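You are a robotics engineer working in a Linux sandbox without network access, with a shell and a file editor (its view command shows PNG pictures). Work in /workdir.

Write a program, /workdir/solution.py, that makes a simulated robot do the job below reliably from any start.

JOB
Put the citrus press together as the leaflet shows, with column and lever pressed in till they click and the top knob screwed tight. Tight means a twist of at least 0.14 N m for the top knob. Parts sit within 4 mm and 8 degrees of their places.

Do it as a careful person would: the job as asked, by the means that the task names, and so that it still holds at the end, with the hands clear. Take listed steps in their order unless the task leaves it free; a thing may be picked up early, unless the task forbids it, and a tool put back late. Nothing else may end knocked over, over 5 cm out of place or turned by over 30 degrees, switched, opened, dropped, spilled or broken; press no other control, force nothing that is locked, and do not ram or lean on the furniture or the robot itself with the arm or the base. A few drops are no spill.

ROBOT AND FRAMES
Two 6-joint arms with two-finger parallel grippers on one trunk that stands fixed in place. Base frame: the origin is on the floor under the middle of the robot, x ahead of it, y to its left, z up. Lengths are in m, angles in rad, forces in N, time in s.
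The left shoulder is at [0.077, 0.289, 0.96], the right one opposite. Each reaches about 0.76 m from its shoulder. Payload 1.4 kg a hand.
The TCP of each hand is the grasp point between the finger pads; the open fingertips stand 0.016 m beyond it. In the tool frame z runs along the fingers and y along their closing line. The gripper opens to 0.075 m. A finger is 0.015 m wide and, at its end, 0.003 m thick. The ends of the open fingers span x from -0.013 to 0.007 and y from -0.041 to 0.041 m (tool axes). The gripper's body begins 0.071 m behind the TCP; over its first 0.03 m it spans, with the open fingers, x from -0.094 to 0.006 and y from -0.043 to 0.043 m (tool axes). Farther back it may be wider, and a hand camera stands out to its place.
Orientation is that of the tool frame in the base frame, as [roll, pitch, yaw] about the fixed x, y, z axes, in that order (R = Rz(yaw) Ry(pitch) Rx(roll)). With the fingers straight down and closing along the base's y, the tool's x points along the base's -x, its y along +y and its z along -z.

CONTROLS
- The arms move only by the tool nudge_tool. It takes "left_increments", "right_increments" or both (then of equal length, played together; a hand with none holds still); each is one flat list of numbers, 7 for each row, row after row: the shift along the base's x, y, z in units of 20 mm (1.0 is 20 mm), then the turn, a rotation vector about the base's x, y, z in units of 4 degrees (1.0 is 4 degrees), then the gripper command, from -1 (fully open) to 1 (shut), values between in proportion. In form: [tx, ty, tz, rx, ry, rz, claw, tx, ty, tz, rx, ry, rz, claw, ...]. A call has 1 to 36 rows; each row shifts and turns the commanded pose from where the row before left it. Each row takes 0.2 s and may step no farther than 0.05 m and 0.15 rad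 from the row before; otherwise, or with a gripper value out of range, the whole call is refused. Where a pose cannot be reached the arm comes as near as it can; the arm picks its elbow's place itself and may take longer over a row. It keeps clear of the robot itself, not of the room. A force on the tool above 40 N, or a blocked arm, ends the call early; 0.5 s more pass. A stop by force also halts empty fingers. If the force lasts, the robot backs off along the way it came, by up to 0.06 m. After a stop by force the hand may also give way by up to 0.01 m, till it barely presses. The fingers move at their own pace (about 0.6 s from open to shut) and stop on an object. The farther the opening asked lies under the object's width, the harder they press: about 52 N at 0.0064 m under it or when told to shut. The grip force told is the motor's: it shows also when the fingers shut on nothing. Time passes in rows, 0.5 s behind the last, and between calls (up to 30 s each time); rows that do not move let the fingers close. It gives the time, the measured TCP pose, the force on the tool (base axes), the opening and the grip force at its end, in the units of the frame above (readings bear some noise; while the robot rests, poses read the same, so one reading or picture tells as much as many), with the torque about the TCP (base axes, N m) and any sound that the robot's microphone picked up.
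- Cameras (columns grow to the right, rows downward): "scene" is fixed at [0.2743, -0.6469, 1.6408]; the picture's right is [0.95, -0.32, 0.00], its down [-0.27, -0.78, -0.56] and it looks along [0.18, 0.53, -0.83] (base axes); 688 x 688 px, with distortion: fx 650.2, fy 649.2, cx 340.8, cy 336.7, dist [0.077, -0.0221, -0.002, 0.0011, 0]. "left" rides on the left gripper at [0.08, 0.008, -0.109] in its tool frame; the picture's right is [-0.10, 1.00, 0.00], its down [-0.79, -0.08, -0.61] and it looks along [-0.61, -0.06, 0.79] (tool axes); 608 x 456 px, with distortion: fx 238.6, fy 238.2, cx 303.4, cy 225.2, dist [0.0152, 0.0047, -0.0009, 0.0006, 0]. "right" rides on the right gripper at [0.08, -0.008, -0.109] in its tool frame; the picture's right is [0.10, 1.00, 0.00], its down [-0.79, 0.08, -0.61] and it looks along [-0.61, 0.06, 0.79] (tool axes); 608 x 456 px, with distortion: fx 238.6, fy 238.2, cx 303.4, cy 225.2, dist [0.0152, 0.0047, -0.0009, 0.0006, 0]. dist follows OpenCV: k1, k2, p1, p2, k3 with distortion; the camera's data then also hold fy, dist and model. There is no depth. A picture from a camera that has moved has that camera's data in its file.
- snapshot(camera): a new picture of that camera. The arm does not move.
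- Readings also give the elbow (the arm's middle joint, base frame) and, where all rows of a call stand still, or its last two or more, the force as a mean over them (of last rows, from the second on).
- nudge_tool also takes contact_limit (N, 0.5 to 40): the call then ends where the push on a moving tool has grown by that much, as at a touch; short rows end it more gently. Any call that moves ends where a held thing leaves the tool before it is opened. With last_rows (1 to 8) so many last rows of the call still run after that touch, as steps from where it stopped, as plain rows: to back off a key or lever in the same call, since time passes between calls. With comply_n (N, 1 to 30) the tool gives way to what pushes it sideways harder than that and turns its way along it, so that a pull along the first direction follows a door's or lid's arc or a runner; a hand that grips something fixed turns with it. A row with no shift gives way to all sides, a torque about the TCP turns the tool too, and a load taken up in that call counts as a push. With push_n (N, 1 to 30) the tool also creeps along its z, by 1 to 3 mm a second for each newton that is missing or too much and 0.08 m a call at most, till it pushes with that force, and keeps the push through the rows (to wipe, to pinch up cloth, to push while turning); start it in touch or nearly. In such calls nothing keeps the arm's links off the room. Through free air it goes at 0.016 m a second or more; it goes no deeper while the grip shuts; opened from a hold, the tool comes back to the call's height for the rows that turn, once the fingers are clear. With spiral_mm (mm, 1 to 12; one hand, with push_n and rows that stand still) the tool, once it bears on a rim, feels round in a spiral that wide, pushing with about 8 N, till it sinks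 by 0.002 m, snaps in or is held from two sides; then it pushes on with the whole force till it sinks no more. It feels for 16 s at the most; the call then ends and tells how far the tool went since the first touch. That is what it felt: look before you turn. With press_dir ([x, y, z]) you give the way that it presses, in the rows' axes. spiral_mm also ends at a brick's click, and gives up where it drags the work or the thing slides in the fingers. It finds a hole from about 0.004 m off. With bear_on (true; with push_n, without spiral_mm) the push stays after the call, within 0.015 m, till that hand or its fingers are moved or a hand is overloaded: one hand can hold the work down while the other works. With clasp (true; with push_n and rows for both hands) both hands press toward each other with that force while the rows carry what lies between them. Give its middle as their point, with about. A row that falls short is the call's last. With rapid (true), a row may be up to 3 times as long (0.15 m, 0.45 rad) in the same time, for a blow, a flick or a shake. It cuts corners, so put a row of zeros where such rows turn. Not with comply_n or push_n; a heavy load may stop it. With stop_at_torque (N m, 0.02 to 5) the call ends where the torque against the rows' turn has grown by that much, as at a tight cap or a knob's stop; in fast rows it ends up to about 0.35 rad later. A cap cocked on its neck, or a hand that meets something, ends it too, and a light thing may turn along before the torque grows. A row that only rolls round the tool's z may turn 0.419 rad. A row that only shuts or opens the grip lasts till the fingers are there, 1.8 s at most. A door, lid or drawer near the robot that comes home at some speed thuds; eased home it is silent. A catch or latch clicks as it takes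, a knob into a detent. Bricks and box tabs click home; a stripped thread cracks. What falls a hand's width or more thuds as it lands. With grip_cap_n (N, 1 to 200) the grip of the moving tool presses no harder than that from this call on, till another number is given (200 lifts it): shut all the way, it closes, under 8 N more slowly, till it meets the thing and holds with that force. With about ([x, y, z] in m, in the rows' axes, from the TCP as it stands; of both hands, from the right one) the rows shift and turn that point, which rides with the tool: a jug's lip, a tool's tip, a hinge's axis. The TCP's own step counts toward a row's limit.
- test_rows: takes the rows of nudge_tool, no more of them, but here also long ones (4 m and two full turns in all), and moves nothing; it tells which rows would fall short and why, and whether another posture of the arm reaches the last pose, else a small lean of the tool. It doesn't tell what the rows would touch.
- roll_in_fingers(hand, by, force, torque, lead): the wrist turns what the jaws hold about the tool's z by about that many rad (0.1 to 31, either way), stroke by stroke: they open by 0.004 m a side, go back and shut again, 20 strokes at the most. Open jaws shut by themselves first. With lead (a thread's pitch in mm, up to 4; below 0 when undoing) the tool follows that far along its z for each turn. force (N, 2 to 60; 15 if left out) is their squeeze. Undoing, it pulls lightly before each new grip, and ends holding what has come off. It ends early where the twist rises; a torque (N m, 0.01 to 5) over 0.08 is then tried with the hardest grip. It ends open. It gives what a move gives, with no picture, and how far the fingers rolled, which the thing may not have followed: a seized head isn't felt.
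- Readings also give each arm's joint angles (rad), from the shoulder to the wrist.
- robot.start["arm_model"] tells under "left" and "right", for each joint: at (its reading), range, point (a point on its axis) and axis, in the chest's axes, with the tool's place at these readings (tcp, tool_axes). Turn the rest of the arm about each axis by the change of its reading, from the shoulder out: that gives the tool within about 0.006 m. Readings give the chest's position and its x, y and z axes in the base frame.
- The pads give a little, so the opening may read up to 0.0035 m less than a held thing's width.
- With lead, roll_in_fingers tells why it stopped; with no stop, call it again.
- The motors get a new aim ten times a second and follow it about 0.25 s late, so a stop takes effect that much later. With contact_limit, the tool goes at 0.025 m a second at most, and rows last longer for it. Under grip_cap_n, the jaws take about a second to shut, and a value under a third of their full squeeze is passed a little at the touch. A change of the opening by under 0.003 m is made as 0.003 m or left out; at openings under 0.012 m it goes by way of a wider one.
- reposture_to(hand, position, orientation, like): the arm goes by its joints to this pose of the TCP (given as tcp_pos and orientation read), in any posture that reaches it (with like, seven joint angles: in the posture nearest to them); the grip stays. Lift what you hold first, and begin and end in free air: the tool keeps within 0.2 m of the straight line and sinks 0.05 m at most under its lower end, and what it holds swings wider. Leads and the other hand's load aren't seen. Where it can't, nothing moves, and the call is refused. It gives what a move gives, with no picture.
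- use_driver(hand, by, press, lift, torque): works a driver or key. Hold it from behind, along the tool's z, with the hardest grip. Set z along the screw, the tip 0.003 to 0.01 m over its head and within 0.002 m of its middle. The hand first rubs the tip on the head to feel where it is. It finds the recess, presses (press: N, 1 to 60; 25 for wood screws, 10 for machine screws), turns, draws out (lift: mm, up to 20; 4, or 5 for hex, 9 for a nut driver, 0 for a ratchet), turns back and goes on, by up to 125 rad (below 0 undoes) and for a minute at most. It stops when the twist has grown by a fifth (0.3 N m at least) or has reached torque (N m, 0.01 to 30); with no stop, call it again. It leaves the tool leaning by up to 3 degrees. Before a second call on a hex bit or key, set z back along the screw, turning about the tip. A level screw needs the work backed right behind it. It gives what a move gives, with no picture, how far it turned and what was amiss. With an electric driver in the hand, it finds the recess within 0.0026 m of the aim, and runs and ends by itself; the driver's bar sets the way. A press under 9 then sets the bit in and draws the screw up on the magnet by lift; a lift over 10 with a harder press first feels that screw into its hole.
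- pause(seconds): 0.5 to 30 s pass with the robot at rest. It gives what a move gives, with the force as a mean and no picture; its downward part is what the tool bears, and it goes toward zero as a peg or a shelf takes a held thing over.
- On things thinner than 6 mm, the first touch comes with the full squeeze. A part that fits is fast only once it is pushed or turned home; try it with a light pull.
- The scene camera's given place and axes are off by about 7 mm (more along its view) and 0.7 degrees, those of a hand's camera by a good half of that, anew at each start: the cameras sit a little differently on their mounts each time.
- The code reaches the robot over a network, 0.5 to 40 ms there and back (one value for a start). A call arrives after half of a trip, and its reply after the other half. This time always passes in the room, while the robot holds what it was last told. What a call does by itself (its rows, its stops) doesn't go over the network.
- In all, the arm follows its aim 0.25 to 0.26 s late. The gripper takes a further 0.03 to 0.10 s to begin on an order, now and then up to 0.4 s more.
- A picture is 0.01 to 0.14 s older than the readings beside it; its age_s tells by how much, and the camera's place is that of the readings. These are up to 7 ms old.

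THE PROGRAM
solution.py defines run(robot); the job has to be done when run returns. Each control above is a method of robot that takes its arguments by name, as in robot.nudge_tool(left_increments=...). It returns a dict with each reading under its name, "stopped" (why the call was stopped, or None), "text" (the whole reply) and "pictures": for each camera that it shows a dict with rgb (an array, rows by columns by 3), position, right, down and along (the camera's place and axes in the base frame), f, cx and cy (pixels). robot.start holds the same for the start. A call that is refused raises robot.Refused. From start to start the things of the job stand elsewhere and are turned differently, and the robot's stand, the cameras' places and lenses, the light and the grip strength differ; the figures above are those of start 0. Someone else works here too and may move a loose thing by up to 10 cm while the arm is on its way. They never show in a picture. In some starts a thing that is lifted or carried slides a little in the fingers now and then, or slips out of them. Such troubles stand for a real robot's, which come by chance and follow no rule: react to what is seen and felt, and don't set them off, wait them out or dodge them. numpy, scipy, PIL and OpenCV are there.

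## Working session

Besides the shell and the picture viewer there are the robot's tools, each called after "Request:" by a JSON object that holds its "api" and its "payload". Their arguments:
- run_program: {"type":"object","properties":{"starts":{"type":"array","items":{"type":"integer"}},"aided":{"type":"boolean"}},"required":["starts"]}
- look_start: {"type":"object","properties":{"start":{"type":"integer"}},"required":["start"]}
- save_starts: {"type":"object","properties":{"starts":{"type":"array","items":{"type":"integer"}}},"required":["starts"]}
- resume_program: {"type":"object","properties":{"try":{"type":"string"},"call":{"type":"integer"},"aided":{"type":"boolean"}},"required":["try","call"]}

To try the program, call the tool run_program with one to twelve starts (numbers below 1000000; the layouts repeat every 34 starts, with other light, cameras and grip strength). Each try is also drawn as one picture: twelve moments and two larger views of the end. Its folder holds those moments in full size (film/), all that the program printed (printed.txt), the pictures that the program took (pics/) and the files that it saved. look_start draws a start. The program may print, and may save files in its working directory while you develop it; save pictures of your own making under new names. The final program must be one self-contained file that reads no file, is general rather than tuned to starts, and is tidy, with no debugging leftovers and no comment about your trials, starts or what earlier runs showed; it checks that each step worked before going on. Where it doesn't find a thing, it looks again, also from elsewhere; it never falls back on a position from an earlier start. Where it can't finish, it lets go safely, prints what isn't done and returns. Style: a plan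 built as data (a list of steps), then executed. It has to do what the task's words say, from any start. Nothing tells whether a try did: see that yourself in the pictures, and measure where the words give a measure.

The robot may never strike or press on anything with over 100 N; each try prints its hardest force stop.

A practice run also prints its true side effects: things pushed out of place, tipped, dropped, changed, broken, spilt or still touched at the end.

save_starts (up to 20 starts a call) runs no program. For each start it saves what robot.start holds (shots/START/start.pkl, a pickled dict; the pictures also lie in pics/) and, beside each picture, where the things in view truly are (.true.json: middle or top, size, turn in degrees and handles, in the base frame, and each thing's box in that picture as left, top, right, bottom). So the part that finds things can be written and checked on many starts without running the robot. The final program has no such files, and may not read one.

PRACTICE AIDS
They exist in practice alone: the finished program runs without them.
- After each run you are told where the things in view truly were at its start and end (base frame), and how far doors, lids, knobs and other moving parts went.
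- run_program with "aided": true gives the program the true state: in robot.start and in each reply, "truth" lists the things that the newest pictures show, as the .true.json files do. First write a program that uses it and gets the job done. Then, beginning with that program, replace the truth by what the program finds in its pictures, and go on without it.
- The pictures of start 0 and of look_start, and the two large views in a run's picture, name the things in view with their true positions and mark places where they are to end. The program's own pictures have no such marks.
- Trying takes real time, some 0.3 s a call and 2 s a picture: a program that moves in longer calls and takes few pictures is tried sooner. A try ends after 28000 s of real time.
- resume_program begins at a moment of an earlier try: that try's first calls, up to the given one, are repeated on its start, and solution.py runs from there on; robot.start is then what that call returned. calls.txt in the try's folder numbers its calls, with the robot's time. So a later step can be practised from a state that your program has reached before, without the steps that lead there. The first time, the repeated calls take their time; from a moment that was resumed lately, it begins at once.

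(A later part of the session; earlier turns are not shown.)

```bash
cd /workdir; cat src/g_room.py src/g_ways.py
```

```text
# ---------------------------------------------------------------- free space

SLAB = np.array([(-0.13, -0.45, 0.838), (0.154, 0.45, 0.896)])
MAST = np.array([(-0.09, -0.04, 0.89), (0.0, 0.04, 1.9)])
WORK_SPACE = np.array([(-0.4, -0.9, TABLE_TOP), (0.95, 0.9, 2.0)])
TALLEST_PART, NEAR_HALF = 0.06, 0.55
NEXT_TABLE = np.array([(0.1, 0.5, 0.0), (1.5, 1.5, 1.02)])
TRUNK = Mesh(*(capped([oblong(*(box[1] - box[0])[:2] / 2 / MM + 6, 0, z / MM, *box.mean(0)[:2] / MM, facets=1)
                       for z in np.linspace(*box[:, 2], 5)]) for box in (SLAB, MAST)))


def box_distance(box, points):
    return np.linalg.norm(np.maximum(np.maximum(box[0] - points, points - box[1]), 0), axis=-1)


def arm_balls(belief, hand, opening, loaded=True):
    """Coarse balls over a whole arm, and what it holds."""
    arm = belief.arms[hand]
    centres, radii = link_balls(hand, arm.q + arm.bent(arm.q))
    wide = opening / 2
    own = [(-0.003, s * wide, 0.002, 0.017) for s in (-1, 1)] + [(-0.018, s * (wide + 0.004), -0.028, 0.028) for s in (-1, 1)]
    own += [(x, y, -0.072, 0.037) for x in (-0.02, -0.068) for y in (-0.028, 0.028)]
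    own += [(0.089, 0, -0.121, 0.022), (0.055, 0, -0.124, 0.014), (0.025, 0, -0.124, 0.014)]
    centres, radii = [centres, carry(belief.pose(hand), np.array(own)[:, :3])], [radii, np.array(own)[:, 3]]
    for name in belief.parts(hand) if loaded else ():
        points = PARTS[name].hull[::6]
        centres.append(carry(belief.pose(name), points))
        radii.append(np.full(len(points), 0.012))
    return np.vstack(centres), np.concatenate(radii)


class Room:
    """Everything that one arm has to keep clear of."""

    def __init__(self, belief, hand, ignore=(), other_arm=None, coming=()):
        self.arm, self.other_arm = belief.arms[hand], other_arm
        self.things = [(PARTS[name], belief.pose(name)) for name in belief.parts()
                       if name not in ignore and belief.carrier[name] not in HANDS] + list(coming)
        self.load = [carry(belief.local[name], PARTS[name].hull) for name in belief.parts(hand) if name not in ignore]
        self.space = WORK_SPACE.copy()
        if len(belief.parts()) < len(PARTS):
            self.space[0, 2] += TALLEST_PART
        if "leaflet" not in belief.local:
            self.space[1, 0] = NEAR_HALF

    def to_things(self, points, radii=0.0, horizon=0.05):
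        radii = np.broadcast_to(radii, points.shape[:-1])
        out = np.full(radii.shape, horizon)
        for part, T in self.things:
            centre = carry(T, part.mesh.centre)
            near = abs(points[..., 1] - centre[1]) < part.mesh.radius + horizon + radii
            near[near] = abs(points[near] - centre).max(-1) < part.mesh.radius + horizon + radii[near]
            out[near] = np.minimum(out[near], part.solid.distance(carry(inv(T), points[near])) - radii[near])
        return out.min(-1)

    def to_walls(self, points, radii):
        inside = np.minimum(points - self.space[0], self.space[1] - points).min(-1)
        return (np.minimum(inside, box_distance(NEXT_TABLE, points)) - radii).min(-1)

    def to_robot(self, points, radii):
        out = (np.minimum(box_distance(SLAB, points), box_distance(MAST, points)) - radii).min(-1)
        return out if self.other_arm is None else np.minimum(out, self.to_balls(points, radii, *self.other_arm) - 0.02)

    @staticmethod
    def to_balls(points, radii, centres, sizes):
        squares = ((points ** 2).sum(-1)[..., None] + (centres ** 2).sum(-1)[..., None, :]
                   - 2 * points @ np.swapaxes(centres, -1, -2))
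        return ((np.sqrt(np.maximum(squares, 0)) - sizes).min(-1) - radii).min(-1)

    def clearance(self, q, opening, fine=False):
        """The least distance of the arm, and its load, from anything, for joint angles of any batch shape."""
        hand, tool = self.arm.hand, self.arm.tool(q)
        links, sizes = link_balls(hand, q + self.arm.bent(q))
        rough, slack = gripper_balls(round(opening, 3), False)
        points, radii = gripper_balls(round(opening, 3), fine)
        points = np.vstack([points, *self.load])
        radii = np.r_[radii, np.zeros(len(points) - len(radii)), sizes[3:] + 0.006]
        points = np.concatenate([placed(tool, points), links[..., 3:, :]], -2)
        outline = np.concatenate([placed(tool, np.vstack([rough, *(load[::3] for load in self.load)])), links[..., 3:, :]], -2)
        widths = np.r_[slack, np.zeros(outline.shape[-2] - len(slack) - len(sizes[3:])), sizes[3:]]
        as_read = placed(forward(hand, q), rough[:-23])
        foot = np.broadcast_to(SHOULDER[hand] - 0.035 * UP, links[..., :1, :].shape)
        return np.min([self.to_things(points, radii), self.to_walls(points, radii), self.to_robot(outline, widths),
                       box_distance(SLAB, as_read).min(-1) - 0.004,
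                       self.to_balls(placed(tool, rough), slack, np.concatenate([foot, links[..., :6, :]], -2), 0.047)], 0)

    def route(self, start, goal, opening, chance, margin=0.022):
        """Joint postures from start to goal whose straight joins are free; None if there is no way."""
        ends = np.array([start, goal])
        at_ends = np.minimum(self.clearance(ends, opening), margin) - 0.004
        tips = self.arm.tool(ends)[:, :3, 3]
        weights = np.array([0.5, 0.5, 0.35, 0.25, 0.22, 0.12])

        def free(a, b):
            q = np.linspace(a, b, 2 + int(abs(b - a) @ weights / 0.015))
            tip = self.arm.tool(q)[:, :3, 3]
            wanted = np.minimum(margin, (at_ends + 0.25 * np.linalg.norm(tip[:, None] - tips, axis=2)).min(1))
            return bool((self.clearance(q, opening) > wanted).all())

        def shortened(path):
            short = [0]
            while short[-1] < len(path) - 1:
                short.append(next(k for k in range(len(path) - 1, short[-1], -1)
                                  if k == short[-1] + 1 or free(path[short[-1]], path[k])))
            return [path[k] for k in short]

        if free(start, goal):
            return [start, goal]
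        trees = [[[start]], [[goal]]]
        for attempt in range(700):
            grown, other = trees[attempt % 2], trees[1 - attempt % 2]
            width = min(0.15 + attempt / 250, 1.0)
            lifted = start + chance.uniform() * (goal - start) - np.array([0, 0.8, 0.3, 0, 0, 0]) * width * chance.uniform()
            aim = np.clip(lifted + width * chance.normal(size=6), JOINT_LOW + 0.06, JOINT_HIGH - 0.06)
            stem = min(grown, key=lambda path: abs(aim - path[-1]) @ weights)
            aim = stem[-1] + (aim - stem[-1]) * min(1, chance.choice((0.06, 0.15, 0.4)) / (abs(aim - stem[-1]) @ weights))
            if free(stem[-1], aim):
                grown.append(stem + [aim])
                for twig in sorted(other, key=lambda path: abs(aim - path[-1]) @ weights + 0.03 * len(path))[:2]:
                    if free(aim, twig[-1]):
                        path = grown[-1] + twig[::-1]
                        return shortened(path[::-1] if attempt % 2 else path)
        return None


# ---------------------------------------------------------------- choosing grasps

PICK_RISE, PICK_GAP, DROP_GAP = 0.05, 0.014, 0.010
SKEWS = np.array([-48, -36, -24, -12, 12, 24, 36, 48]) * DEG


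def jaw_gap(width, extra):
    return min(FULL_OPEN, width + extra)


def raised(T, height):
    return shift(z=height) @ T


def askew(tools, angles):
    """Tool poses turned about the upright through the middle of their pads."""
    turn, out = turning(2, angles), tools.copy()
    pads = 0.008 * tools[..., :3, 2]
    out[..., :3, :3] = turn @ tools[..., :3, :3]
    out[..., :3, 3] += pads - (turn @ pads[..., None])[..., 0]
    return out


def tightness(clearance):
    return np.where(clearance > 0.002, 2 * np.maximum(1 - clearance / 0.014, 0) ** 2, np.inf)


def table_cost(grasps, widths, poses, extra):
    """For each grasp and each pose of a part: the cost of coming close to the table. Fingers may point no higher than level."""
    levels, back = np.unique(np.round(poses[:, 2], 5), axis=0, return_inverse=True)
    lowest = np.zeros((len(grasps), len(levels)))
    for row, (grasp, width) in enumerate(zip(grasps, widths)):
        points, radii = gripper_balls(round(jaw_gap(width, extra), 3), True)
        lowest[row] = ((levels[:, :3] @ carry(grasp, points).T - radii).min(1) + levels[:, 3]) * (levels @ grasp[:, 2] < 0.1)
    return tightness(lowest - TABLE_TOP)[:, back.ravel()]


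class Access:
    """What it costs one hand to go straight down to a part with each of some grasps, for each of some poses of the part.
    With skews, the hand comes turned by each of them as well, and the part is to swing into line as the fingers close."""

    def __init__(self, room, grasps, widths, poses, rise, extra, spare=0.06, skews=(0.0,)):
        self.room, self.grasps, self.widths, self.extra = room, grasps, widths, extra
        self.poses, self.skews = np.tile(poses, (len(skews), 1, 1)), np.repeat(skews, len(poses))
        self.heights = np.linspace(0, rise, 3 + int(rise / 0.04))
        self.cost = np.full((len(grasps), len(self.poses)), np.inf)
        self.stage = np.zeros(self.cost.shape, np.int8)
        self.low = table_cost(grasps, widths, self.poses, extra)
        able = np.isfinite(self.low)
        for rows, columns in (part.T for part in np.array_split(np.argwhere(able), 1 + able.sum() // 10000)):
            q = self.postures(rows, columns, self.heights[[0, len(self.heights) // 2, -1]])
            room_left = leeway(q).min(1)
            awkward = 3 * np.maximum(0.35 - room_left, 0) + 0.1 * np.nan_to_num(q[:, 0, 4:] ** 2).sum(1)
            awkward += self.low[rows, columns] + 2 * abs(self.skews[columns]) + 0.7 * (self.skews[columns] != 0)
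            self.cost[rows, columns] = np.where(room_left > spare, awkward, np.inf)

    def best_column(self, row):
        return np.where(self.stage[row] == 2, self.cost[row], np.inf).argmin()

    def postures(self, rows, columns, heights):
        tools = askew(self.poses[columns] @ self.grasps[rows], self.skews[columns])
        return self.room.arm.joints(tools[:, None] + heights[:, None, None] * np.outer(np.eye(4)[2], np.eye(4)[3]))

    def firm_up(self, rows, columns):
        """Take these entries one stage further: a rough look at the lowest pose first, then a close one along the way."""
        stages = np.where(np.isfinite(self.cost[rows, columns]), self.stage[rows, columns], 2)
        stages[(stages == 1) & (np.cumsum(stages == 1) > 40)] = 2
        for width, fine in itertools.product(np.unique(self.widths[rows]), (0, 1)):
            chosen = (self.widths[rows] == width) & (stages == fine)
            at = rows[chosen], columns[chosen]
            if chosen.any():
                q = self.postures(*at, self.heights if fine else self.heights[:1])
                price = tightness(self.room.clearance(q, jaw_gap(width, self.extra), bool(fine)).min(1))
                self.cost[at] += np.maximum(price - self.low[at], 0) if fine else np.where(np.isinf(price), np.inf, 0)
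                self.stage[at] += 1


def cheapest_grasps(price, accesses, count=1):
    """The grasps with the least total cost over the accesses, fully checked, as rows and their totals."""
    for impatience in np.linspace(0, 2, 100) ** 2:
        costs = [access.cost + impatience * (access.stage < 2) for access in accesses]
        total = price + sum(cost.min(1) for cost in costs)
        rows = np.argsort(total)[:400]
        rows = rows[np.isfinite(total[rows])]
        columns = [cost[rows].argmin(1) for cost in costs]
        checked = np.all([access.stage[rows, at] == 2 for access, at in zip(accesses, columns)], 0)
        if checked[:count].all():
            break
        for access, at in zip(accesses, columns):
            access.firm_up(rows, at)
    return rows[checked][:count], total[rows[checked][:count]]


@dataclass
class Leg:
    """One carry. The grasp is the tool's pose in the part's frame turned by `variant`, and so is the goal."""
    hand: str
    grasp: np.ndarray
    width: float
    variant: np.ndarray
    goal: np.ndarray
    cost: float
    final: bool
    skew: float = 0.0


class Ways:
    """The ways to get one part to its seat: at once, or by way of a free spot on the table. What is `coming` will stand in
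    the way by the time the part goes onto its seat."""

    def __init__(self, belief, name, seat, rise, area, held=None, shunned=(), coming=()):
        self.belief, self.part, self.seat, self.area, self.coming = belief, PARTS[name], seat, area, coming
        self.rise, self.held, self.lies = rise, held, belief.pose(name)
        self.grasps, price, self.widths = self.part.grasps
        self.price = price + sum(0.5 * (self.widths == leg.width) * (abs(self.grasps - leg.grasp).max((1, 2)) < 0.3)
                                 for leg in shunned)
        self.in_hand = held and inv(belief.local[name] @ held.variant)

    def room(self, hand, later=False):
        return Room(self.belief, hand, [self.part.name], coming=self.coming if later else ())

    def picks(self, later=False):
        return [Access(self.room(hand, later), self.grasps, self.widths, self.lies @ self.part.alike, PICK_RISE, PICK_GAP)
                for hand in HANDS]

    def skewed_picks(self):
        if self.part.turns > 4 and abs(self.lies[2, 2]) > 0.9:
            return []
        return [Access(Room(self.belief, hand), self.grasps, self.widths, self.lies @ self.part.alike, PICK_RISE, FULL_OPEN,
                       0.02, SKEWS) for hand in HANDS]

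    @cached_property
    def sources(self):
        return [] if self.held else self.picks()

    @cached_property
    def sinks(self):
        return [Access(self.room(hand, True), self.grasps, self.widths, self.seat @ self.part.alike, self.rise, DROP_GAP)
                for hand in HANDS]

    def least_cost(self, accesses):
        return min((cost for access in accesses for cost in cheapest_grasps(self.price, [access])[1]), default=np.inf)

    def gets_cut_off(self):
        """Whether the part will be out of reach, or nearly, once that which is coming stands there."""
        later = self.least_cost(self.picks(True))
        return later > 2.5 and min(self.least_cost(self.sources) + 0.7, 9) < later

    def best(self, direct=True):
        """The cheapest first leg; the more roundabout ways are thought of only while there is no good one."""
        options = [lambda: direct and self.direct(), lambda: self.by_table(self.sources, self.part.rest)]
        if not self.held:
            options.append(lambda: self.by_table(self.skewed_picks(), self.part.rest))
        if self.part.turns <= 4:
            options += [lambda rest=rest: self.by_table(self.sources, rest) for rest in self.part.falls[1:]]
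        legs = []
        for rank, option in enumerate(options):
            if min((leg.cost for leg in legs), default=np.inf) > 3 + rank:
                legs += filter(None, [option()])
        return min(legs, key=lambda leg: leg.cost, default=None)

    def leg(self, source, row, goal, cost, final):
        if self.held:
            return Leg(self.held.hand, self.in_hand, self.held.width, self.held.variant, goal, cost, final)
        column = source.best_column(row)
        return Leg(source.room.arm.hand, self.grasps[row], self.widths[row], self.part.alike[column % self.part.turns], goal, cost,
                   final, source.skews[column])

    def held_access(self, poses, rise, spare):
        return Access(self.room(self.held.hand), self.in_hand[None], np.array([self.held.width]), poses, rise, DROP_GAP, spare)

    def direct(self):
        if self.held:
            sink = self.held_access(self.seat @ self.part.alike, self.rise, 0.02)
            options = [(None, sink, cheapest_grasps(np.zeros(1), [sink]))]
        else:
            options = [(*ends, cheapest_grasps(self.price, ends)) for ends in zip(self.sources, self.sinks)]
        legs = [self.leg(source, row, sink.poses[sink.best_column(row)], cost, True)
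                for source, sink, found in options for row, cost in zip(*found)]
        return min(legs, key=lambda leg: leg.cost, default=None)

    def spots(self, rest, count=260):
        """Poses in which the part can rest clear of all else, each in several like variants, and a cost for each."""
        chance, room = np.random.default_rng(2), self.room("left", True)
        low, high = self.area.min(0), self.area.max(0)
        outline = carry(rest, self.part.hull[::3])
        middle = shift(*-carry(rest, self.part.balance)[:2])
        spots, costs = [], []
        for _ in range(12 * count):
            spot = shift(*chance.uniform(low, high), TABLE_TOP) @ rot_z(chance.uniform(-np.pi, np.pi)) @ middle
            points = carry(spot, outline)
            if all(cv2.pointPolygonTest(self.area, tuple(p), False) > 0 for p in points[::5, :2]):
                free = room.to_things(points)
                if free > 0.02:
                    spots.append(spot @ rest)
                    costs.append(25 * (0.05 - free))
            if len(spots) == count:
                break
        variants = self.part.alike[::max(1, self.part.turns // 12)]
        return np.reshape(spots, (-1, 1, 4, 4)) @ variants, np.array(costs)

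    def by_table(self, sources, rest):
        spots, crowding = self.spots(rest)
        if not len(spots):
            return None
        poses = spots.reshape(-1, 4, 4)

        def onward(end, later, rise, extra):
            low = table_cost(self.grasps, self.widths, spots[0], extra).min(1)
            rows, price = cheapest_grasps(self.price + low, [end], 120)
            price = price - low[rows]
            return end, rows, price, Access(self.room(end.room.arm.hand, later), self.grasps[rows], self.widths[rows], poses, rise, extra)

        firsts = ([(None, [0], np.zeros(1), self.held_access(poses, 0.04, 0.06))] if self.held else
                  [onward(source, False, 0.04, DROP_GAP) for source in sources])
        seconds = [onward(sink, True, PICK_RISE, PICK_GAP) for sink in self.sinks]
        sides = [[option for option in side if len(option[1])] for side in (firsts, seconds)]
        if not all(sides):
            return None
        for impatience in np.linspace(0, 2, 80) ** 2:
            tables = [np.vstack([price[:, None] + access.cost + impatience * (2 - access.stage) / 2 for _, _, price, access in side])
                      for side in sides]
            tables = [table.reshape(len(table), len(spots), -1) for table in tables]
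            total = crowding + sum(table.min((0, 2)) for table in tables)
            ranked = np.argsort(total)[:60]
            ranked = ranked[np.isfinite(total[ranked])]
            if not len(ranked):
                return None
            sure, chosen = True, []
            for side, table in zip(sides, tables):
                lines, variant = np.divmod(table[:, ranked].transpose(1, 0, 2).reshape(len(ranked), -1).argmin(1), spots.shape[1])
                columns = ranked * spots.shape[1] + variant
                for end, rows, _, access in side:
                    mine = (lines >= 0) & (lines < len(rows))
                    if mine[0]:
                        sure &= access.stage[lines[0], columns[0]] == 2
                        chosen.append((end, rows[lines[0]], poses[columns[0]]))
                    access.firm_up(lines[mine], columns[mine])
                    lines = lines - len(rows)
            if sure:
                return self.leg(*chosen[0], total[ranked[0]] + 1, False)
        return None


@dataclass
class Sweep:
    """A grasp of an upright round part, and the headings between which the hand can swing it."""
    hand: str
    grasp: np.ndarray
    width: float
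    first: float
    last: float

    def tool(self, place, angle):
        return pose(place) @ rot_z(angle) @ self.grasp


def widest_sweep(belief, name):
    """The best way to turn a part clockwise about its upright, stroke by stroke; None if there is none."""
    pace, options = 7.5 * DEG, []
    headings = np.array([pose(belief.pose(name)[:3, 3]) @ rot_z(k * pace) for k in range(48)])
    for hand in HANDS:
        room = Room(belief, hand, [name])
        for grasp, price, width in zip(*PARTS[name].grasps):
            q = room.arm.joints(headings @ grasp)
            able = (leeway(q) > 0.13) & (abs(q[:, 4]) < 1.15) & (grasp[2, 2] < -0.1)
            if price < 1.5 and able.sum() > 2:
                able[able] = room.clearance(q[able], jaw_gap(width, PICK_GAP)) > 0.006
                runs = ndimage.label(np.r_[able, able])[0]
                run = np.flatnonzero(runs == np.bincount(runs[runs > 0], minlength=2).argmax())[:40]
                if able.sum() > 2 and len(run) > 2:
                    options.append((np.log(len(run)) - 0.5 * price, Sweep(hand, grasp, width, run[-1] * pace, run[0] * pace)))
    return max(options, key=lambda option: option[0], default=(0, None))[1]
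```

```bash
cd /workdir; cat src/i_finder.py; cat dev/hook.py; cat dev/lib.py; cat dev/t9.py; cat dev/lg dev/snagop
```

```text
# ---------------------------------------------------------------- finding things

SURVEY = [("left", (0.34, 0.27)), ("left", (0.58, 0.22)), ("left", (0.58, -0.05)), ("left", (0.34, 0.0)),
          ("right", (0.34, -0.22)), ("right", (0.58, -0.25)), ("right", (0.58, -0.52)), ("right", (0.34, -0.5))]
COLUMN_BODY = 0.204
SEARCHED = np.array([(0.1, -0.8), (0.95, 0.46)])


class Volume:
    """The colours that some pictures show at each point of a grid over the table, leaving out the things that are known."""

    def __init__(self, views, known, cell, height):
        self.cell, self.border = cell, 30
        self.low = np.r_[SEARCHED[0] - self.border * cell, TABLE_TOP + cell / 2]
        self.shape = np.r_[np.ceil(np.ptp(SEARCHED, axis=0) / cell) + 2 * self.border, np.ceil(height / cell)].astype(int)
        cells = np.indices(self.shape[:2] - 2 * self.border).reshape(2, -1).T + self.border
        self.feet, self.spots = cells @ (self.shape[1] * self.shape[2], self.shape[2]), self.low[:2] + cells * cell
        self.tints, weights = np.zeros((self.shape.prod(), 6), np.float32), np.zeros(self.shape.prod(), np.float32)
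        least = np.ones_like(weights)
        for view in views:
            clear = view.clear_of(known)
            for layer in range(self.shape[2]):
                points = np.c_[self.spots, np.full(len(cells), self.low[2] + layer * cell)]
                shown = np.flatnonzero(view.shows(points))
                u, v = view.cells(view.project(points[shown]))
                shown, tints = shown[clear[v, u]], view.tints[v, u][clear[v, u]].astype(np.float32)
                at, weight = self.feet[shown] + layer, np.minimum(view.focal[0] * MM / view.depth(points[shown]), 0.9) ** 2
                self.tints[at] += weight[:, None] * tints
                weights[at] += weight
                least[at] = np.minimum(least[at], tints[:, NOT_WOOD])
        wood = (self.tints[:, NOT_WOOD] < 0.3 * weights).reshape(self.shape)[..., 0]
        self.tints /= weights[:, None] + 0.015
        self.filled = (self.tints[:, NOT_WOOD] + np.where(weights > 0, least, 0.5)) / 2
        patches, count = ndimage.label(ndimage.binary_opening(wood, iterations=2))
        self.table = np.zeros(wood.shape, np.uint8)
        if count:
            top = np.argwhere(patches == np.bincount(patches[patches > 0]).argmax())
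            cv2.fillConvexPoly(self.table, cv2.convexHull(top[:, ::-1].astype(np.int32)), 1)

    def offsets(self, points):
        cells = np.round(points / self.cell - (0, 0, 0.5)).astype(int)
        return np.clip(cells, (-self.border, -self.border, 0), (self.border, self.border, self.shape[2] - 1)) @ (
            self.shape[1] * self.shape[2], self.shape[2], 1)

    def candidates(self, part, rest, count):
        """The poses at which the part's colours are there and the space around it is empty, best first."""
        chance, found, half = np.random.default_rng(0), [], self.shape[2] * self.cell / 2
        tinted = ndimage.maximum_filter(self.tints[:, part.tint].reshape(self.shape).max(2), 7)
        hopeful = np.flatnonzero((tinted * (self.table if part.pinches else 1)).ravel()[self.feet // self.shape[2]] > 0.35)
        rest = shift(*-carry(rest, part.mesh.centre)[:2]) @ rest
        inside, outside = (chance.permutation(points[abs(carry(rest, points)[:, 2] - half) < half + slack])[:140]
                           for points, slack in ((part.hull, 0.002), (part.halo, 0)))
        turns = part.turns if abs(rest[2, 2]) > 0.99 else 1
        for yaw in np.arange(*part.headings / turns - (0, 0.01), np.clip(0.011 / part.mesh.radius, 0.08, 0.4)):
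            T = rot_z(yaw) @ rest
            within, without, tints = self.offsets(carry(T, inside)), self.offsets(carry(T, outside)), part.tints(inside)
            likely = hopeful[self.tints[self.feet[hopeful, None] + within[:16], tints[:16]].mean(1) > 0.3]
            feet = self.feet[likely, None]
            score = self.tints[feet + within, tints].mean(1) - self.filled[feet + without].mean(1)
            found += [(score[k], shift(*self.spots[likely[k]], TABLE_TOP) @ T) for k in np.argsort(-score)[:300]]
        chosen = []
        for score, T in sorted(found, key=lambda one: -one[0]):
            if len(chosen) == count or score < 0.05:
                break
            if all(np.linalg.norm(carry(T, part.mesh.centre) - carry(kept, part.mesh.centre)) > max(0.025, 0.3 * part.mesh.radius)
                   or (abs(part.alike @ inv(kept)[None] @ T - np.eye(4))[:, :3, :3].max((1, 2)).min() > 0.7) for kept in chosen):
                chosen.append(T)
        return chosen


def nearer_first(spot):
    return sorted(HANDS, key=lambda hand: np.linalg.norm(SHOULDER[hand] - spot))


def level(fit):
    return nudged(fit.expected, fit.twist * (1, 1, 0, 0, 0, 1))


class Finder:
    def __init__(self, rig):
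        self.rig, self.belief, self.eyes = rig, rig.belief, []

    def look_over(self, hand, spot, distances):
        """A picture of a spot from well above it, and from elsewhere than before; None if there is no such place."""
        rig, target = self.rig, np.r_[spot, TABLE_TOP + 0.02][:3]
        rig.park(other_hand(hand))
        q, rays, aside = rig.viewpoints(hand, target, distances)
        new = np.min([np.linalg.norm(target + rays - eye, axis=1) for eye in self.eyes] + [np.full(len(q), 0.12)], 0)
        score = 2 * np.minimum(unit(rays)[:, 2], 0.9) + 8 * new - 0.5 * aside - 0.15 * np.linalg.norm(q - rig.joints(hand), axis=1)
        if not rig.travel_to_best(hand, q, score):
            return None
        self.eyes.append(self.belief.pose(hand + " camera")[:3, 3])
        return rig.picture(hand)

    def tour(self, stops, distances):
        """A picture of the whole scene, and one of each spot by the hand that is named with it."""
        for hand in HANDS:
            self.rig.park(hand)
        views = [self.rig.picture("scene")] + [self.look_over(hand, spot, distances) for hand, spot in stops]
        return [view for view in views if view is not None and view.tints is not None]

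    def close_ups(self, spot):
        near, far = nearer_first(spot)
        return self.tour([(far, spot), (near, spot), (near, spot)], (0.24, 0.3, 0.36))

    def missing(self):
        return [name for name in PARTS if name not in self.belief.local]

    def search(self, views=(), fallen=()):
        """Look till nothing is missing: in the given pictures first, then all over the table, from new places each time."""
        for attempt in range(not views, 4):
            if not self.missing():
                return
            views = self.tour(SURVEY, (0.34, 0.4) if attempt < 2 else (0.27, 0.34)) if attempt else views
            if "base" in self.missing():
                self.find_base(views)
            if "leaflet" in self.missing() and "base" in self.belief.local:
                self.find(["leaflet"], views, cell=0.008, height=0.03)
            if "base" in self.belief.local:
                self.find([name for name in self.missing() if name != "leaflet"], views, fallen)
        if self.missing():
            raise Snag("not found: " + ", ".join(self.missing()))

    def revisit(self, views):
        """Go through earlier pictures, with the belief's arm put back to where each was taken."""
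        for view in views:
            now = self.rig.joints(view.camera) if view.camera in HANDS else None
            if now is not None:
                self.belief.moved(view.camera, view.posture)
            view.pose = self.belief.pose(view.camera + " camera")
            yield view
            view.pose = self.belief.pose(view.camera + " camera")
            if now is not None:
                self.belief.moved(view.camera, now)

    def known(self):
        return [(PARTS[name].mesh, self.belief.pose(name)) for name in self.belief.parts()]

    def checked(self, part, T, views, on_table=True):
        """A candidate laid onto the edges of the pictures that show it best: how well it fits (1 as usual), and its better pose."""
        def size(view):
            points = carry(T, part.hull)
            return view.shows(points).mean() ** 2 * min(view.focal[0] * MM / max(view.depth(points.mean(0)), 0.05), 1.0)

        supports, phases, place = [], part.phases, max(4, 0.1 * part.mesh.radius / MM)
        for view in sorted(views, key=size, reverse=True)[:4]:
            doubt = resting_doubt(part.name, place, 6) + spread_of(1.5, 0.3) if on_table else spread_of((2, 2, 5), (3, 3, 5))
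            fit = max((Fit(view, part.mesh, T @ phase, doubt, self.known()) for phase in phases), key=lambda fit: fit.support)
            if fit.seen > 25:
                supports.append(fit.support / part.crisp)
                if supports[-1] > 0.6:
                    T, phases = level(fit) if on_table else fit.pose, phases[:1]
            if len(supports) == 2 and max(supports) < 0.5:
                break
        return (np.mean(sorted(supports)[-3:]) if len(supports) > 1 else 0.0), T

    def overlaps(self, part, T):
        points = carry(T, part.hull)
        return any((PARTS[name].solid.distance(carry(inv(self.belief.pose(name)), points)) < 0).mean() > 0.04
                   or (part.solid.distance(carry(inv(T) @ self.belief.pose(name), PARTS[name].hull)) < 0).mean() > 0.04
                   for name in self.belief.parts())

    def find(self, names, views, fallen=(), cell=0.005, height=0.065):
        """Take those of the named things into the belief that the pictures show, the clearest first."""
        found, before = [], None
        while len(found) not in (before, len(names)):
            volume, before = Volume(list(self.revisit(views)), self.known(), cell, height), len(found)
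            many = len(names) - before > 3 and not found
            options = [(*self.checked(part, T, views), part.name) for part in map(PARTS.get, names) if part.name not in found
                       for rest in (part.falls if part.name in fallen else [part.rest])
                       for T in volume.candidates(part, rest, 6 if many else 8)]
            for rating, T, name in sorted(options, key=lambda option: -option[0]):
                if rating > (0.85 if many else 0.68) and name not in found and not self.overlaps(PARTS[name], T):
                    self.admit(name, T)
                    found.append(name)
        for view in self.revisit(views):
            self.rig.study(view, only=found)
        if "column" in found:
            self.turn_stud_right(views)

    def admit(self, name, T):
        self.belief.put(name, T, resting_doubt(name, 5, 90 if len(PARTS[name].phases) > 1 else 4))
        self.rig.missed[name] = 0

    def find_among(self, name, poses, views):
        """Take a part into the belief if the pictures show it near one of the poses; tells whether they do."""
        views = list(self.revisit(views))
        rating, T = max((self.checked(PARTS[name], T, views, False) for T in poses), key=lambda option: option[0])
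        if rating > 0.72:
            self.belief.put(name, T, spread_of(3, 3))
            for view in self.revisit(views):
                self.rig.study(view, [name], only=[name])
        return rating > 0.72

    def turn_stud_right(self, views):
        """The column's ends look much alike; the stud's is the one where the middle reaches beyond the flanks."""
        for tip in carry(self.belief.pose("column"), np.outer((0, COLUMN_BODY), UP)):
            view = self.look_over(nearer_first(tip)[0], tip, (0.22, 0.27, 0.33))
            if view is not None and view.tints is not None:
                self.rig.study(view, ["column"])
                views = [*views, view]
        T, votes, weights = self.belief.pose("column"), np.zeros(2), np.zeros(2)
        for view, end in itertools.product(list(self.revisit(views)), (0, 1)):
            axis = carry(T, np.outer(end * COLUMN_BODY + (2 * end - 1) * np.arange(-8, 23) * MM, UP))
            aside = 0.008 * unit(np.cross(T[:3, 2], axis[8] - view.pose[:3, 3]))
            lines = np.array([axis, axis + aside, axis - aside])
            if view.shows(lines).all():
                middle, *flanks = (view.tints[v, u, NOT_WOOD].sum(dtype=float) for u, v in map(view.cells, view.project(lines)))
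                weight = (np.linalg.norm(np.diff(view.project(lines[1:, 8]), axis=0)) * np.linalg.norm(
                    np.diff(view.project(axis[[0, -1]]), axis=0))) ** 2
                votes[end] += weight * (middle - np.mean(flanks))
                weights[end] += weight
        beyond = (votes + 3e3 * 3.5) / (weights + 3e3)
        log('stud',beyond,weights)
        if beyond[0] > beyond[1]:
            self.belief.put("column", T @ shift(z=COLUMN_BODY) @ rot_x(np.pi), resting_doubt("column", 5, 1))
            for view in self.revisit(views):
                self.rig.study(view, only=["column"])

    def find_base(self, views):
        """The base is found in one picture alone; by it the cameras of all the others are set right."""
        part, options = PARTS["base"], []
        for view in self.revisit(views):
            for T in Volume([view], [], 0.008, 0.05).candidates(part, part.rest, 2):
                fit = Fit(view, part.mesh, T, spread_of((10, 10, 6), (2, 2, 10)))
                options.append((fit.support * min(fit.seen, 150), fit.support, level(fit), view))
        _, support, T, first = max(options, key=lambda option: option[0], default=(0, 0, None, None))
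        if support > 0.55:
            self.belief.put("base", T, resting_doubt("base", 30, 6))
            self.rig.missed["base"] = 0
            for view in self.revisit([first] + [view for view in views if view is not first]):
                self.belief.sight(view, "base", 0.5)

    def calibrate(self, hand):
        """Look at the base from two quite different postures, to learn how this arm's readings are off."""
        rig, centre = self.rig, carry(self.belief.pose("base"), PARTS["base"].mesh.centre)
        rig.park(other_hand(hand))
        for liking in (-1, 1):
            q, rays, aside = rig.viewpoints(hand, centre, (0.28, 0.34))
            score = (liking * np.linalg.norm(q - rig.joints(hand), axis=1) - 0.3 * aside - 3 * np.maximum(0.6 - unit(rays)[:, 2], 0)
                     - 9 * (self.belief.arms[hand].tool(q)[:, 2, 3] < TABLE_TOP + 0.12))
            if rig.travel_to_best(hand, q, score):
                rig.look(hand)


# ======================= DEV HOOKS
import pickle, os, time, hashlib
np.set_printoptions(precision=1,suppress=True,linewidth=200)
_NAME={'press base':'base','ring arm':'ring arm','press head':'head','square spacer':'spacer','rubber buffer':'buffer','juice cup':'cup','juice funnel':'funnel','strainer cone':'strainer','top knob':'knob','return spring':'spring','square column':'column','press lever':'lever','press leaflet':'leaflet'}
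_CEN={'base':(0,-55,22.5),'ring arm':(0,-51,13.5),'head':(7,-47.5,22.5),'column':(0,0,108),'lever':(0,0,71),'leaflet':(0,0,132.5)}
def _truepose(t):
    n=_NAME[t['name']]; c=np.array(_CEN.get(n,(0,0,t['size'][2]*500)))*MM; R=rot_z(t['yaw']*DEG)
    if n=='column': R=R@rot_y(-np.pi/2)
    if n=='lever': R=R@rot_x(-np.pi/2)
    ctr=np.array(t['centre'])
    if n not in('column','lever') and abs(t['foot_top_z'][0]-0.74)<0.0006: ctr[2]=0.74+c[2]
    return shift(*ctr)@R@shift(*-c)
_LOG=open('log.txt','w'); _T0=time.time(); _RIG=[]; _TRUTH={}; _N=[0]
def log(*a): print('%6.1f'%(_RIG[0].reply['t'] if _RIG else 0),*a,file=_LOG,flush=True)
def tw(A,B): t=twist_between(A,B); return np.r_[t[:3]*1e3,t[3:]/DEG]
try:
    for _n,_g in pickle.load(open(_GRASPS,'rb')).items(): PARTS[_n].__dict__['grasps']=_g
except Exception as e: print('no grasp cache',e)
class _Robot:
    def __init__(s,r): s.r=r; s.start=r.start; s.Refused=r.Refused; s.keep(r.start)
    def keep(s,r):
        for t in r.get('truth') or []:
            if t['name'] in _NAME: _TRUTH[_NAME[t['name']]]=t
    def __getattr__(s,k):
        def f(**a):
            r=getattr(s.r,k)(**a); s.keep(r); _N[0]+=1
            odd={k:v for k,v in r.items() if v and not any(x in k for x in('tcp_pos','orientation','wrist_force','moment','opening','grasp_force','joint','elbow','chest','mean force','pictures','truth')) and k not in('t','text','stops so far') and not k.startswith('stopped in')}
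            if odd and k!='snapshot': log('  REPLY',_N[0],odd)
            return r
        return f
_vi=View.__init__
def _v(s,c,p): _vi(s,c,p); s.rgb=np.asarray(p['rgb'],np.uint8)
View.__init__=_v
import resource
_init=Rig.__init__
def _i(s,robot): _init(s,_Robot(robot)); _RIG[:]=[s]
Rig.__init__=_i
_study=Rig.study; os.makedirs('o',exist_ok=True)
def _s(s,view,first=(),**k):
    if k: return _study(s,view,first,**k)
    import copy
    pickle.dump((view.camera,view.rgb.astype(np.uint8),view.focal,view.middle,view.lens,view.told,s.belief.__dict__|{'arms':{h:a.__dict__ for h,a in s.belief.arms.items()}},{h:s.opening(h) for h in HANDS},dict(_TRUTH)),open(f'o/{_N[0]:04d}_{view.camera}.pkl','wb'))
    F=_study(s,view,first); view.pose=s.belief.pose(view.camera+' camera')
    im=cv2.resize(view.rgb[...,::-1].astype(np.uint8),None,fx=2,fy=2,interpolation=cv2.INTER_CUBIC)
    for n,f in F.items():
        if len(f.trace) and n in s.belief.local:
            for p in view.project(carry(s.belief.pose(n),f.trace.points)): cv2.circle(im,tuple(np.round(((p+0.5)*2-0.5)*4).astype(int)),2,(0,255,0) if f.good else (0,0,255),-1,cv2.LINE_AA,2)
    cv2.imwrite(f'o/{_N[0]:04d}_{view.camera}.jpg',im[:560] if view.camera!='scene' else im,[1,88])
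    log(' look',_N[0],view.camera,' '.join(f"{n[:3]}{'' if f.good else '!'}:{f.support:.2f}/{f.surprise:.1f}" for n,f in F.items() if f.seen))
    return F
Rig.study=_s
def truth(*names):
    r=_RIG[0]; r.robot.snapshot(camera='scene')
    for n in names: t=_TRUTH[n]; log('  TRUTH',n,t['centre'],t['yaw'],t['tilt'],t['foot_top_z'],{k:v for k,v in t.items() if k not in('name','centre','yaw','tilt','foot_top_z','size')})

def checkpoint(tag,**more):
    r=_RIG[0]; r.note(r.robot.pause(seconds=0.5))
    d={k:v for k,v in r.__dict__.items() if k not in('robot','reply','belief')}
    b=r.belief.__dict__|{'arms':{h:a.__dict__ for h,a in r.belief.arms.items()}}
    pickle.dump((d,b,_N[0],dict(_TRUTH),more),open(f'cp_{_N[0]}.pkl','wb')); log('CHECKPOINT',tag,_N[0])
def restore(robot,path):
    d,b,_N[0],t,more=pickle.load(open(path,'rb')); _TRUTH.update(t)
    r=Rig.__new__(Rig); r.__dict__.update(d); r.robot=_Robot(robot); r.belief=B=Belief(); arms=b.pop('arms'); B.__dict__.update(b)
    for h in HANDS: B.arms[h].__dict__.update(arms[h])
    r.__dict__.setdefault('adrift',{h:False for h in HANDS}); r.__dict__.setdefault('clicks',0); r.note(robot.start); r.__dict__.setdefault('wanted',{h:r.joints(h) for h in HANDS}); _RIG[:]=[r]; return r,more
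def wrench(rig,h):
    r=rig.reply; return np.r_[r[h+'_wrist_force'],r[h+'_moment']]
def _tr(s,step,level):
    h=s.hands.held.hand if s.hands.held else None; o=s.off_seat(step)
    log('  z',round(level*1e3),'off',np.r_[o[:3]*1e3,o[3:]/DEG],'F',wrench(s.rig,h)[:3] if h else '','push %.0f'%(9.81*(s.belief.arms[h].mass-s.belief.arms[h].load)) if h else '')
Fitter.trace=_tr
def _wrap(cls,name,fmt):
    f=getattr(cls,name)
    def g(s,*a,**k):
        t=time.process_time(); n=_N[0]; r=f(s,*a,**k); m=fmt(s,r,*a)
        if m is not None: log(name,m,'cpu %.1f calls %d'%(time.process_time()-t,_N[0]-n))
        return r
    setattr(cls,name,g)
def _azt(T):
    out=np.cross(T[:3,1],UP); return round(np.arctan2(out[1],out[0])/DEG),round(np.arctan2(T[:3,2]@unit(out),-T[2,2])/DEG)
_wrap(Ways,'best',lambda s,r,*a:r and f'{s.part.name} {r.hand} skew {r.skew/DEG:.0f} cost {r.cost:.1f} final {r.final} w {r.width*1e3:.0f} at {r.grasp[:3,3]*1e3} pick {_azt(s.lies@r.variant@r.grasp)} place {_azt(r.goal@r.grasp)} {r.goal[:2,3]*1e3}')
_wrap(Hands,'take',lambda s,r,name,leg,*a:f'{name} opening {s.rig.opening(leg.hand)*1e3:.1f} inhand {tw(leg.grasp,inv(s.belief.local[name]@leg.variant))} F {wrench(s.rig,leg.hand)[:3]} dz {tw(s.rig.reading(leg.hand),s.rig.aim[leg.hand])[2]:.1f}')
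_wrap(Rig,'settle',lambda s,r,h,goal,*a:f'{r} {tw(goal,s.tool(h))} bias {s.bias[h]*1e3}')
_wrap(Hands,'watch',lambda s,r,h,target,w:f'{r} {(s.belief.pose(h+" camera")[:3,3]-target)*1e3}')
_MOV=open('moves.txt','w'); _play=Rig.play
def _p(s,hand,aims,**o):
    n=_N[0]; r=_play(s,hand,aims,**o); q=backward(hand,aims[-1])
    with np.printoptions(precision=3): a=str(s.joints(hand))
    print(n+1,_N[0],hand[0],len(aims),a,'dq',(q-s.joints(hand))*1e3,'F',wrench(s,hand),'op %.1f'%(s.opening(hand)*1e3),(r or '')[:60],file=_MOV,flush=True); return r
Rig.play=_p
_wrap(Finder,'admit',lambda s,r,name,T:f'{name} {carry(T,PARTS[name].mesh.centre)*1e3} up {T[2,:3]}')
_wrap(Finder,'find_among',lambda s,r,name,*a:f'{name} {r}')
_wrap(Finder,'search',lambda s,r,*a:'done' if a or not hasattr(s,'_once') and not setattr(s,'_once',1) else None)
_wrap(Ways,'by_table',lambda s,r,*a:r and f'{s.part.name} {r.hand} cost {r.cost:.1f}')
_co=Fitter.carry_out
def _c(s,action,step):
    n=_N[0]; fit=action is Fitter.fit
    if fit: log('=====',step.part)
    _co(s,action,step)
    if fit: log('DONE',step.part,'off',s.off_seat(step)*[1e3,1e3,1e3,57,57,57])
    if _N[0]>n: checkpoint(action.__name__+' '+step.part,area=s.area,done=PLAN.index((action,step))+1,eyes=s.finder.eyes,clicks_before=s.clicks_before)
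Fitter.carry_out=_c
def run(robot):
    done=0
    if robot.start['t']>1:
        f=open('/workdir/dev/cp').read().split(); rig,more=restore(robot,f'/workdir/runs/{f[0]}/cp_{f[1]}.pkl'); fitter=Fitter(rig)
        fitter.area,done,fitter.finder.eyes,fitter.clicks_before=more['area'],more['done'],more['eyes'],more['clicks_before']
    else: fitter=Fitter(Rig(robot))
    left=PLAN[done:]
    try:
        while left: fitter.carry_out(*left[0]); left.pop(0)
    except Snag as snag: print(f"Stopped: {snag}. Not mounted: {', '.join(step.part for a,step in left)}."); log('STOPPED',snag)
    except Exception:
        import traceback; log(traceback.format_exc()); raise
    fitter.stand_back(); log('END cpu',round(time.process_time()),'wall',round(time.time()-_T0),'calls',_N[0],'MB',resource.getrusage(0).ru_maxrss//1024)
_ws=widest_sweep
def widest_sweep(*a):
    t=time.process_time(); r=_ws(*a); log('sweep',r and (r.hand,_azt(r.grasp),r.grasp[:3,3]*1e3,round(r.first/DEG),round(r.last/DEG)),'cpu %.1f'%(time.process_time()-t)); return r
import sys,glob,pickle
sys.path.insert(0,'/workdir/dev')
for f in sorted(glob.glob('/workdir/src/*.py')): exec(compile(open(f).read(),f,'exec'))
_vi=View.__init__
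def _v(s,c,p): _vi(s,c,p); s.rgb=np.asarray(p['rgb'],np.uint8)
View.__init__=_v
def log(*a): print(*a)
np.set_printoptions(precision=2,suppress=True,linewidth=170)
def draw(view,items,sc=2,crop=None):
    im=cv2.resize(view.rgb[...,::-1].astype(np.uint8),None,fx=sc,fy=sc,interpolation=cv2.INTER_CUBIC)
    for u,col in items:
        for p in u: cv2.circle(im,tuple(np.round(((p+0.5)*sc-0.5)*4).astype(int)),2,col,-1,cv2.LINE_AA,2)
    if crop is not None:
        x0,y0,x1,y1=[int(c*sc) for c in crop]; im=np.pad(im,((900,900),(900,900),(0,0)))[y0+900:y1+900,x0+900:x1+900]
    return np.ascontiguousarray(im)
def sheet(ims,cols,name='/workdir/v/a.png'):
    H=max(i.shape[0] for i in ims); W=max(i.shape[1] for i in ims)
    ims=[np.pad(i,((0,H-i.shape[0]),(0,W-i.shape[1]),(0,0))) for i in ims]
    while len(ims)%cols: ims.append(ims[0]*0)
    cv2.imwrite(name,np.vstack([np.hstack(ims[i:i+cols]) for i in range(0,len(ims),cols)]))
def label(im,s): cv2.putText(im,str(s),(3,14),0,0.5,(0,255,0),1); return im
import json,time,hashlib,os
import cadm
NAME={k:(v if v!='ring' else 'ring arm') for k,v in cadm.NAME.items()}
def layout(s):
    T={}
    for f in glob.glob(f'/workdir/shots/{s}/pics/*.true.json'):
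        for t in json.load(open(f))['things']:
            if t['name'] in NAME: T[NAME[t['name']]]=cadm.truepose(t)
    T.setdefault('leaflet',pickle.load(open('/workdir/dev/leaf.pkl','rb'))[s])
    return T
def cached():
    key=open('/workdir/dev/gkey').read().strip(); f=f'/workdir/dev/gr_{key}.pkl'
    if not os.path.exists(f): pickle.dump({n:p.grasps for n,p in PARTS.items() if p.pinches},open(f,'wb'))
    for n,g in pickle.load(open(f,'rb')).items(): PARTS[n].__dict__['grasps']=g
def azt(T): 
    z=T[:3,2]; x=-T[:3,0]; y=T[:3,1]; out=np.cross(y,UP); return round(np.arctan2(out[1],out[0])/DEG),round(np.arctan2(z@unit(out),-z[2])/DEG)

def state(f):
    cam,rgb,focal,middle,lens,told,b,op,truth=pickle.load(open(f,'rb'))
    v=View(cam,dict(rgb=rgb,f=focal[0],fy=focal[1],cx=middle[0],cy=middle[1],dist=lens,position=told[:3,3],right=told[:3,0],down=told[:3,1],along=told[:3,2]))
    B=Belief(); arms=b.pop('arms'); B.__dict__.update(b)
    for h in HANDS: B.arms[h].__dict__.update(arms[h])
    r=Rig.__new__(Rig); r.belief=B; r.reply={h+'_opening':op[h] for h in HANDS}; r.mask(v); return r,v,truth
def tw(A,B): t=twist_between(A,B); return np.r_[t[:3]*1e3,t[3:]/DEG]
from lib import *
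import resource
cached()
def world(s):
    B=Belief(); L=layout(s)
    for h in HANDS: B.moved(h,PARKED[h])
    for n,T in L.items(): B.put(n,T,np.eye(6))
    area=cv2.convexHull(np.vstack([carry(B.pose(n),PARTS[n].hull)[:,:2] for n in PARTS if n!='leaflet']).astype(np.float32))[:,0]
    return B,area
def tell(n,leg): return f'{n} {leg.hand[0]}{leg.cost:.1f}{"" if leg.final else "T"}'+(f' sk{leg.skew/DEG:.0f}' if leg.skew else '')+(' side' if not leg.final and abs(leg.goal[2,2]-PARTS[n].rest[2,2])>.5 else '')
if __name__=='__main__':
  for s in map(int,sys.argv[1:]):
    B,area=world(s); out=[]; t=time.time(); seat=lambda n:B.pose('base')@PARTS[n].seat
    for k,st in enumerate(STEPS[1:],1):
        n=st.part; W=Ways(B,n,seat(n),st.rise,area,coming=[(PARTS[x.part],seat(x.part)) for x in STEPS[:k]])
        if W.gets_cut_off():
            leg=W.best(False); out.append('STAGE '+(tell(n,leg) if leg else n+' none'))
            if leg: B.put(n,leg.goal,np.eye(6))
    for st in STEPS:
        n=st.part; W=Ways(B,n,seat(n),st.rise,area); leg=W.best()
        if leg is None:
            out.append(n+' NONE:'+' '.join(h[0]+('p' if len(cheapest_grasps(W.price,[W.sources[i]])[0]) else '-')+('g' if len(cheapest_grasps(W.price,[W.sinks[i]])[0]) else '-') for i,h in enumerate(HANDS)))
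        elif leg.cost>3.5 or not leg.final: out.append(tell(n,leg))
        B.put(n,seat(n),np.eye(6))
    print(s,' | '.join(out),'(%ds %dMB)'%(time.time()-t,resource.getrusage(0).ru_maxrss//1024),flush=True)
#!/bin/bash
# lg run [from-pattern] [n]: log without the long look lines
sed -n "/${2:-.}/,\$p" /workdir/runs/$1*/log.txt | sed -E 's/  +/ /g; s/cpu [0-9.]+ //' | awk '/ look /{print substr($0,1,'${W:-0}'); next} {print substr($0,1,170)}' | grep -v '^$' | head -${3:-90}
#!/bin/bash
# openings at failed closes
for r in "$@"; do grep -B6 "did not close" runs/$r/log.txt | grep -E "look|best" | tail -50 >/dev/null
python - $r <<'P'
import sys,re
r=sys.argv[1]; L=open(f'/workdir/runs/{r}/log.txt').read().splitlines(); M=open(f'/workdir/runs/{r}/moves.txt').read().splitlines()
for i,l in enumerate(L):
    if 'did not close' in l:
        n=[int(x.split()[2]) for x in L[:i] if ' look ' in x][-1]; b=[x for x in L[:i] if ' best ' in x][-1]
        ops=[(m.split()[1],re.search(r'op (\S+)',m)[1]) for m in M if n<int(m.split()[1])<n+7]
        print(r,n,' '.join(b.split()[2:20]),ops)
P
done
```

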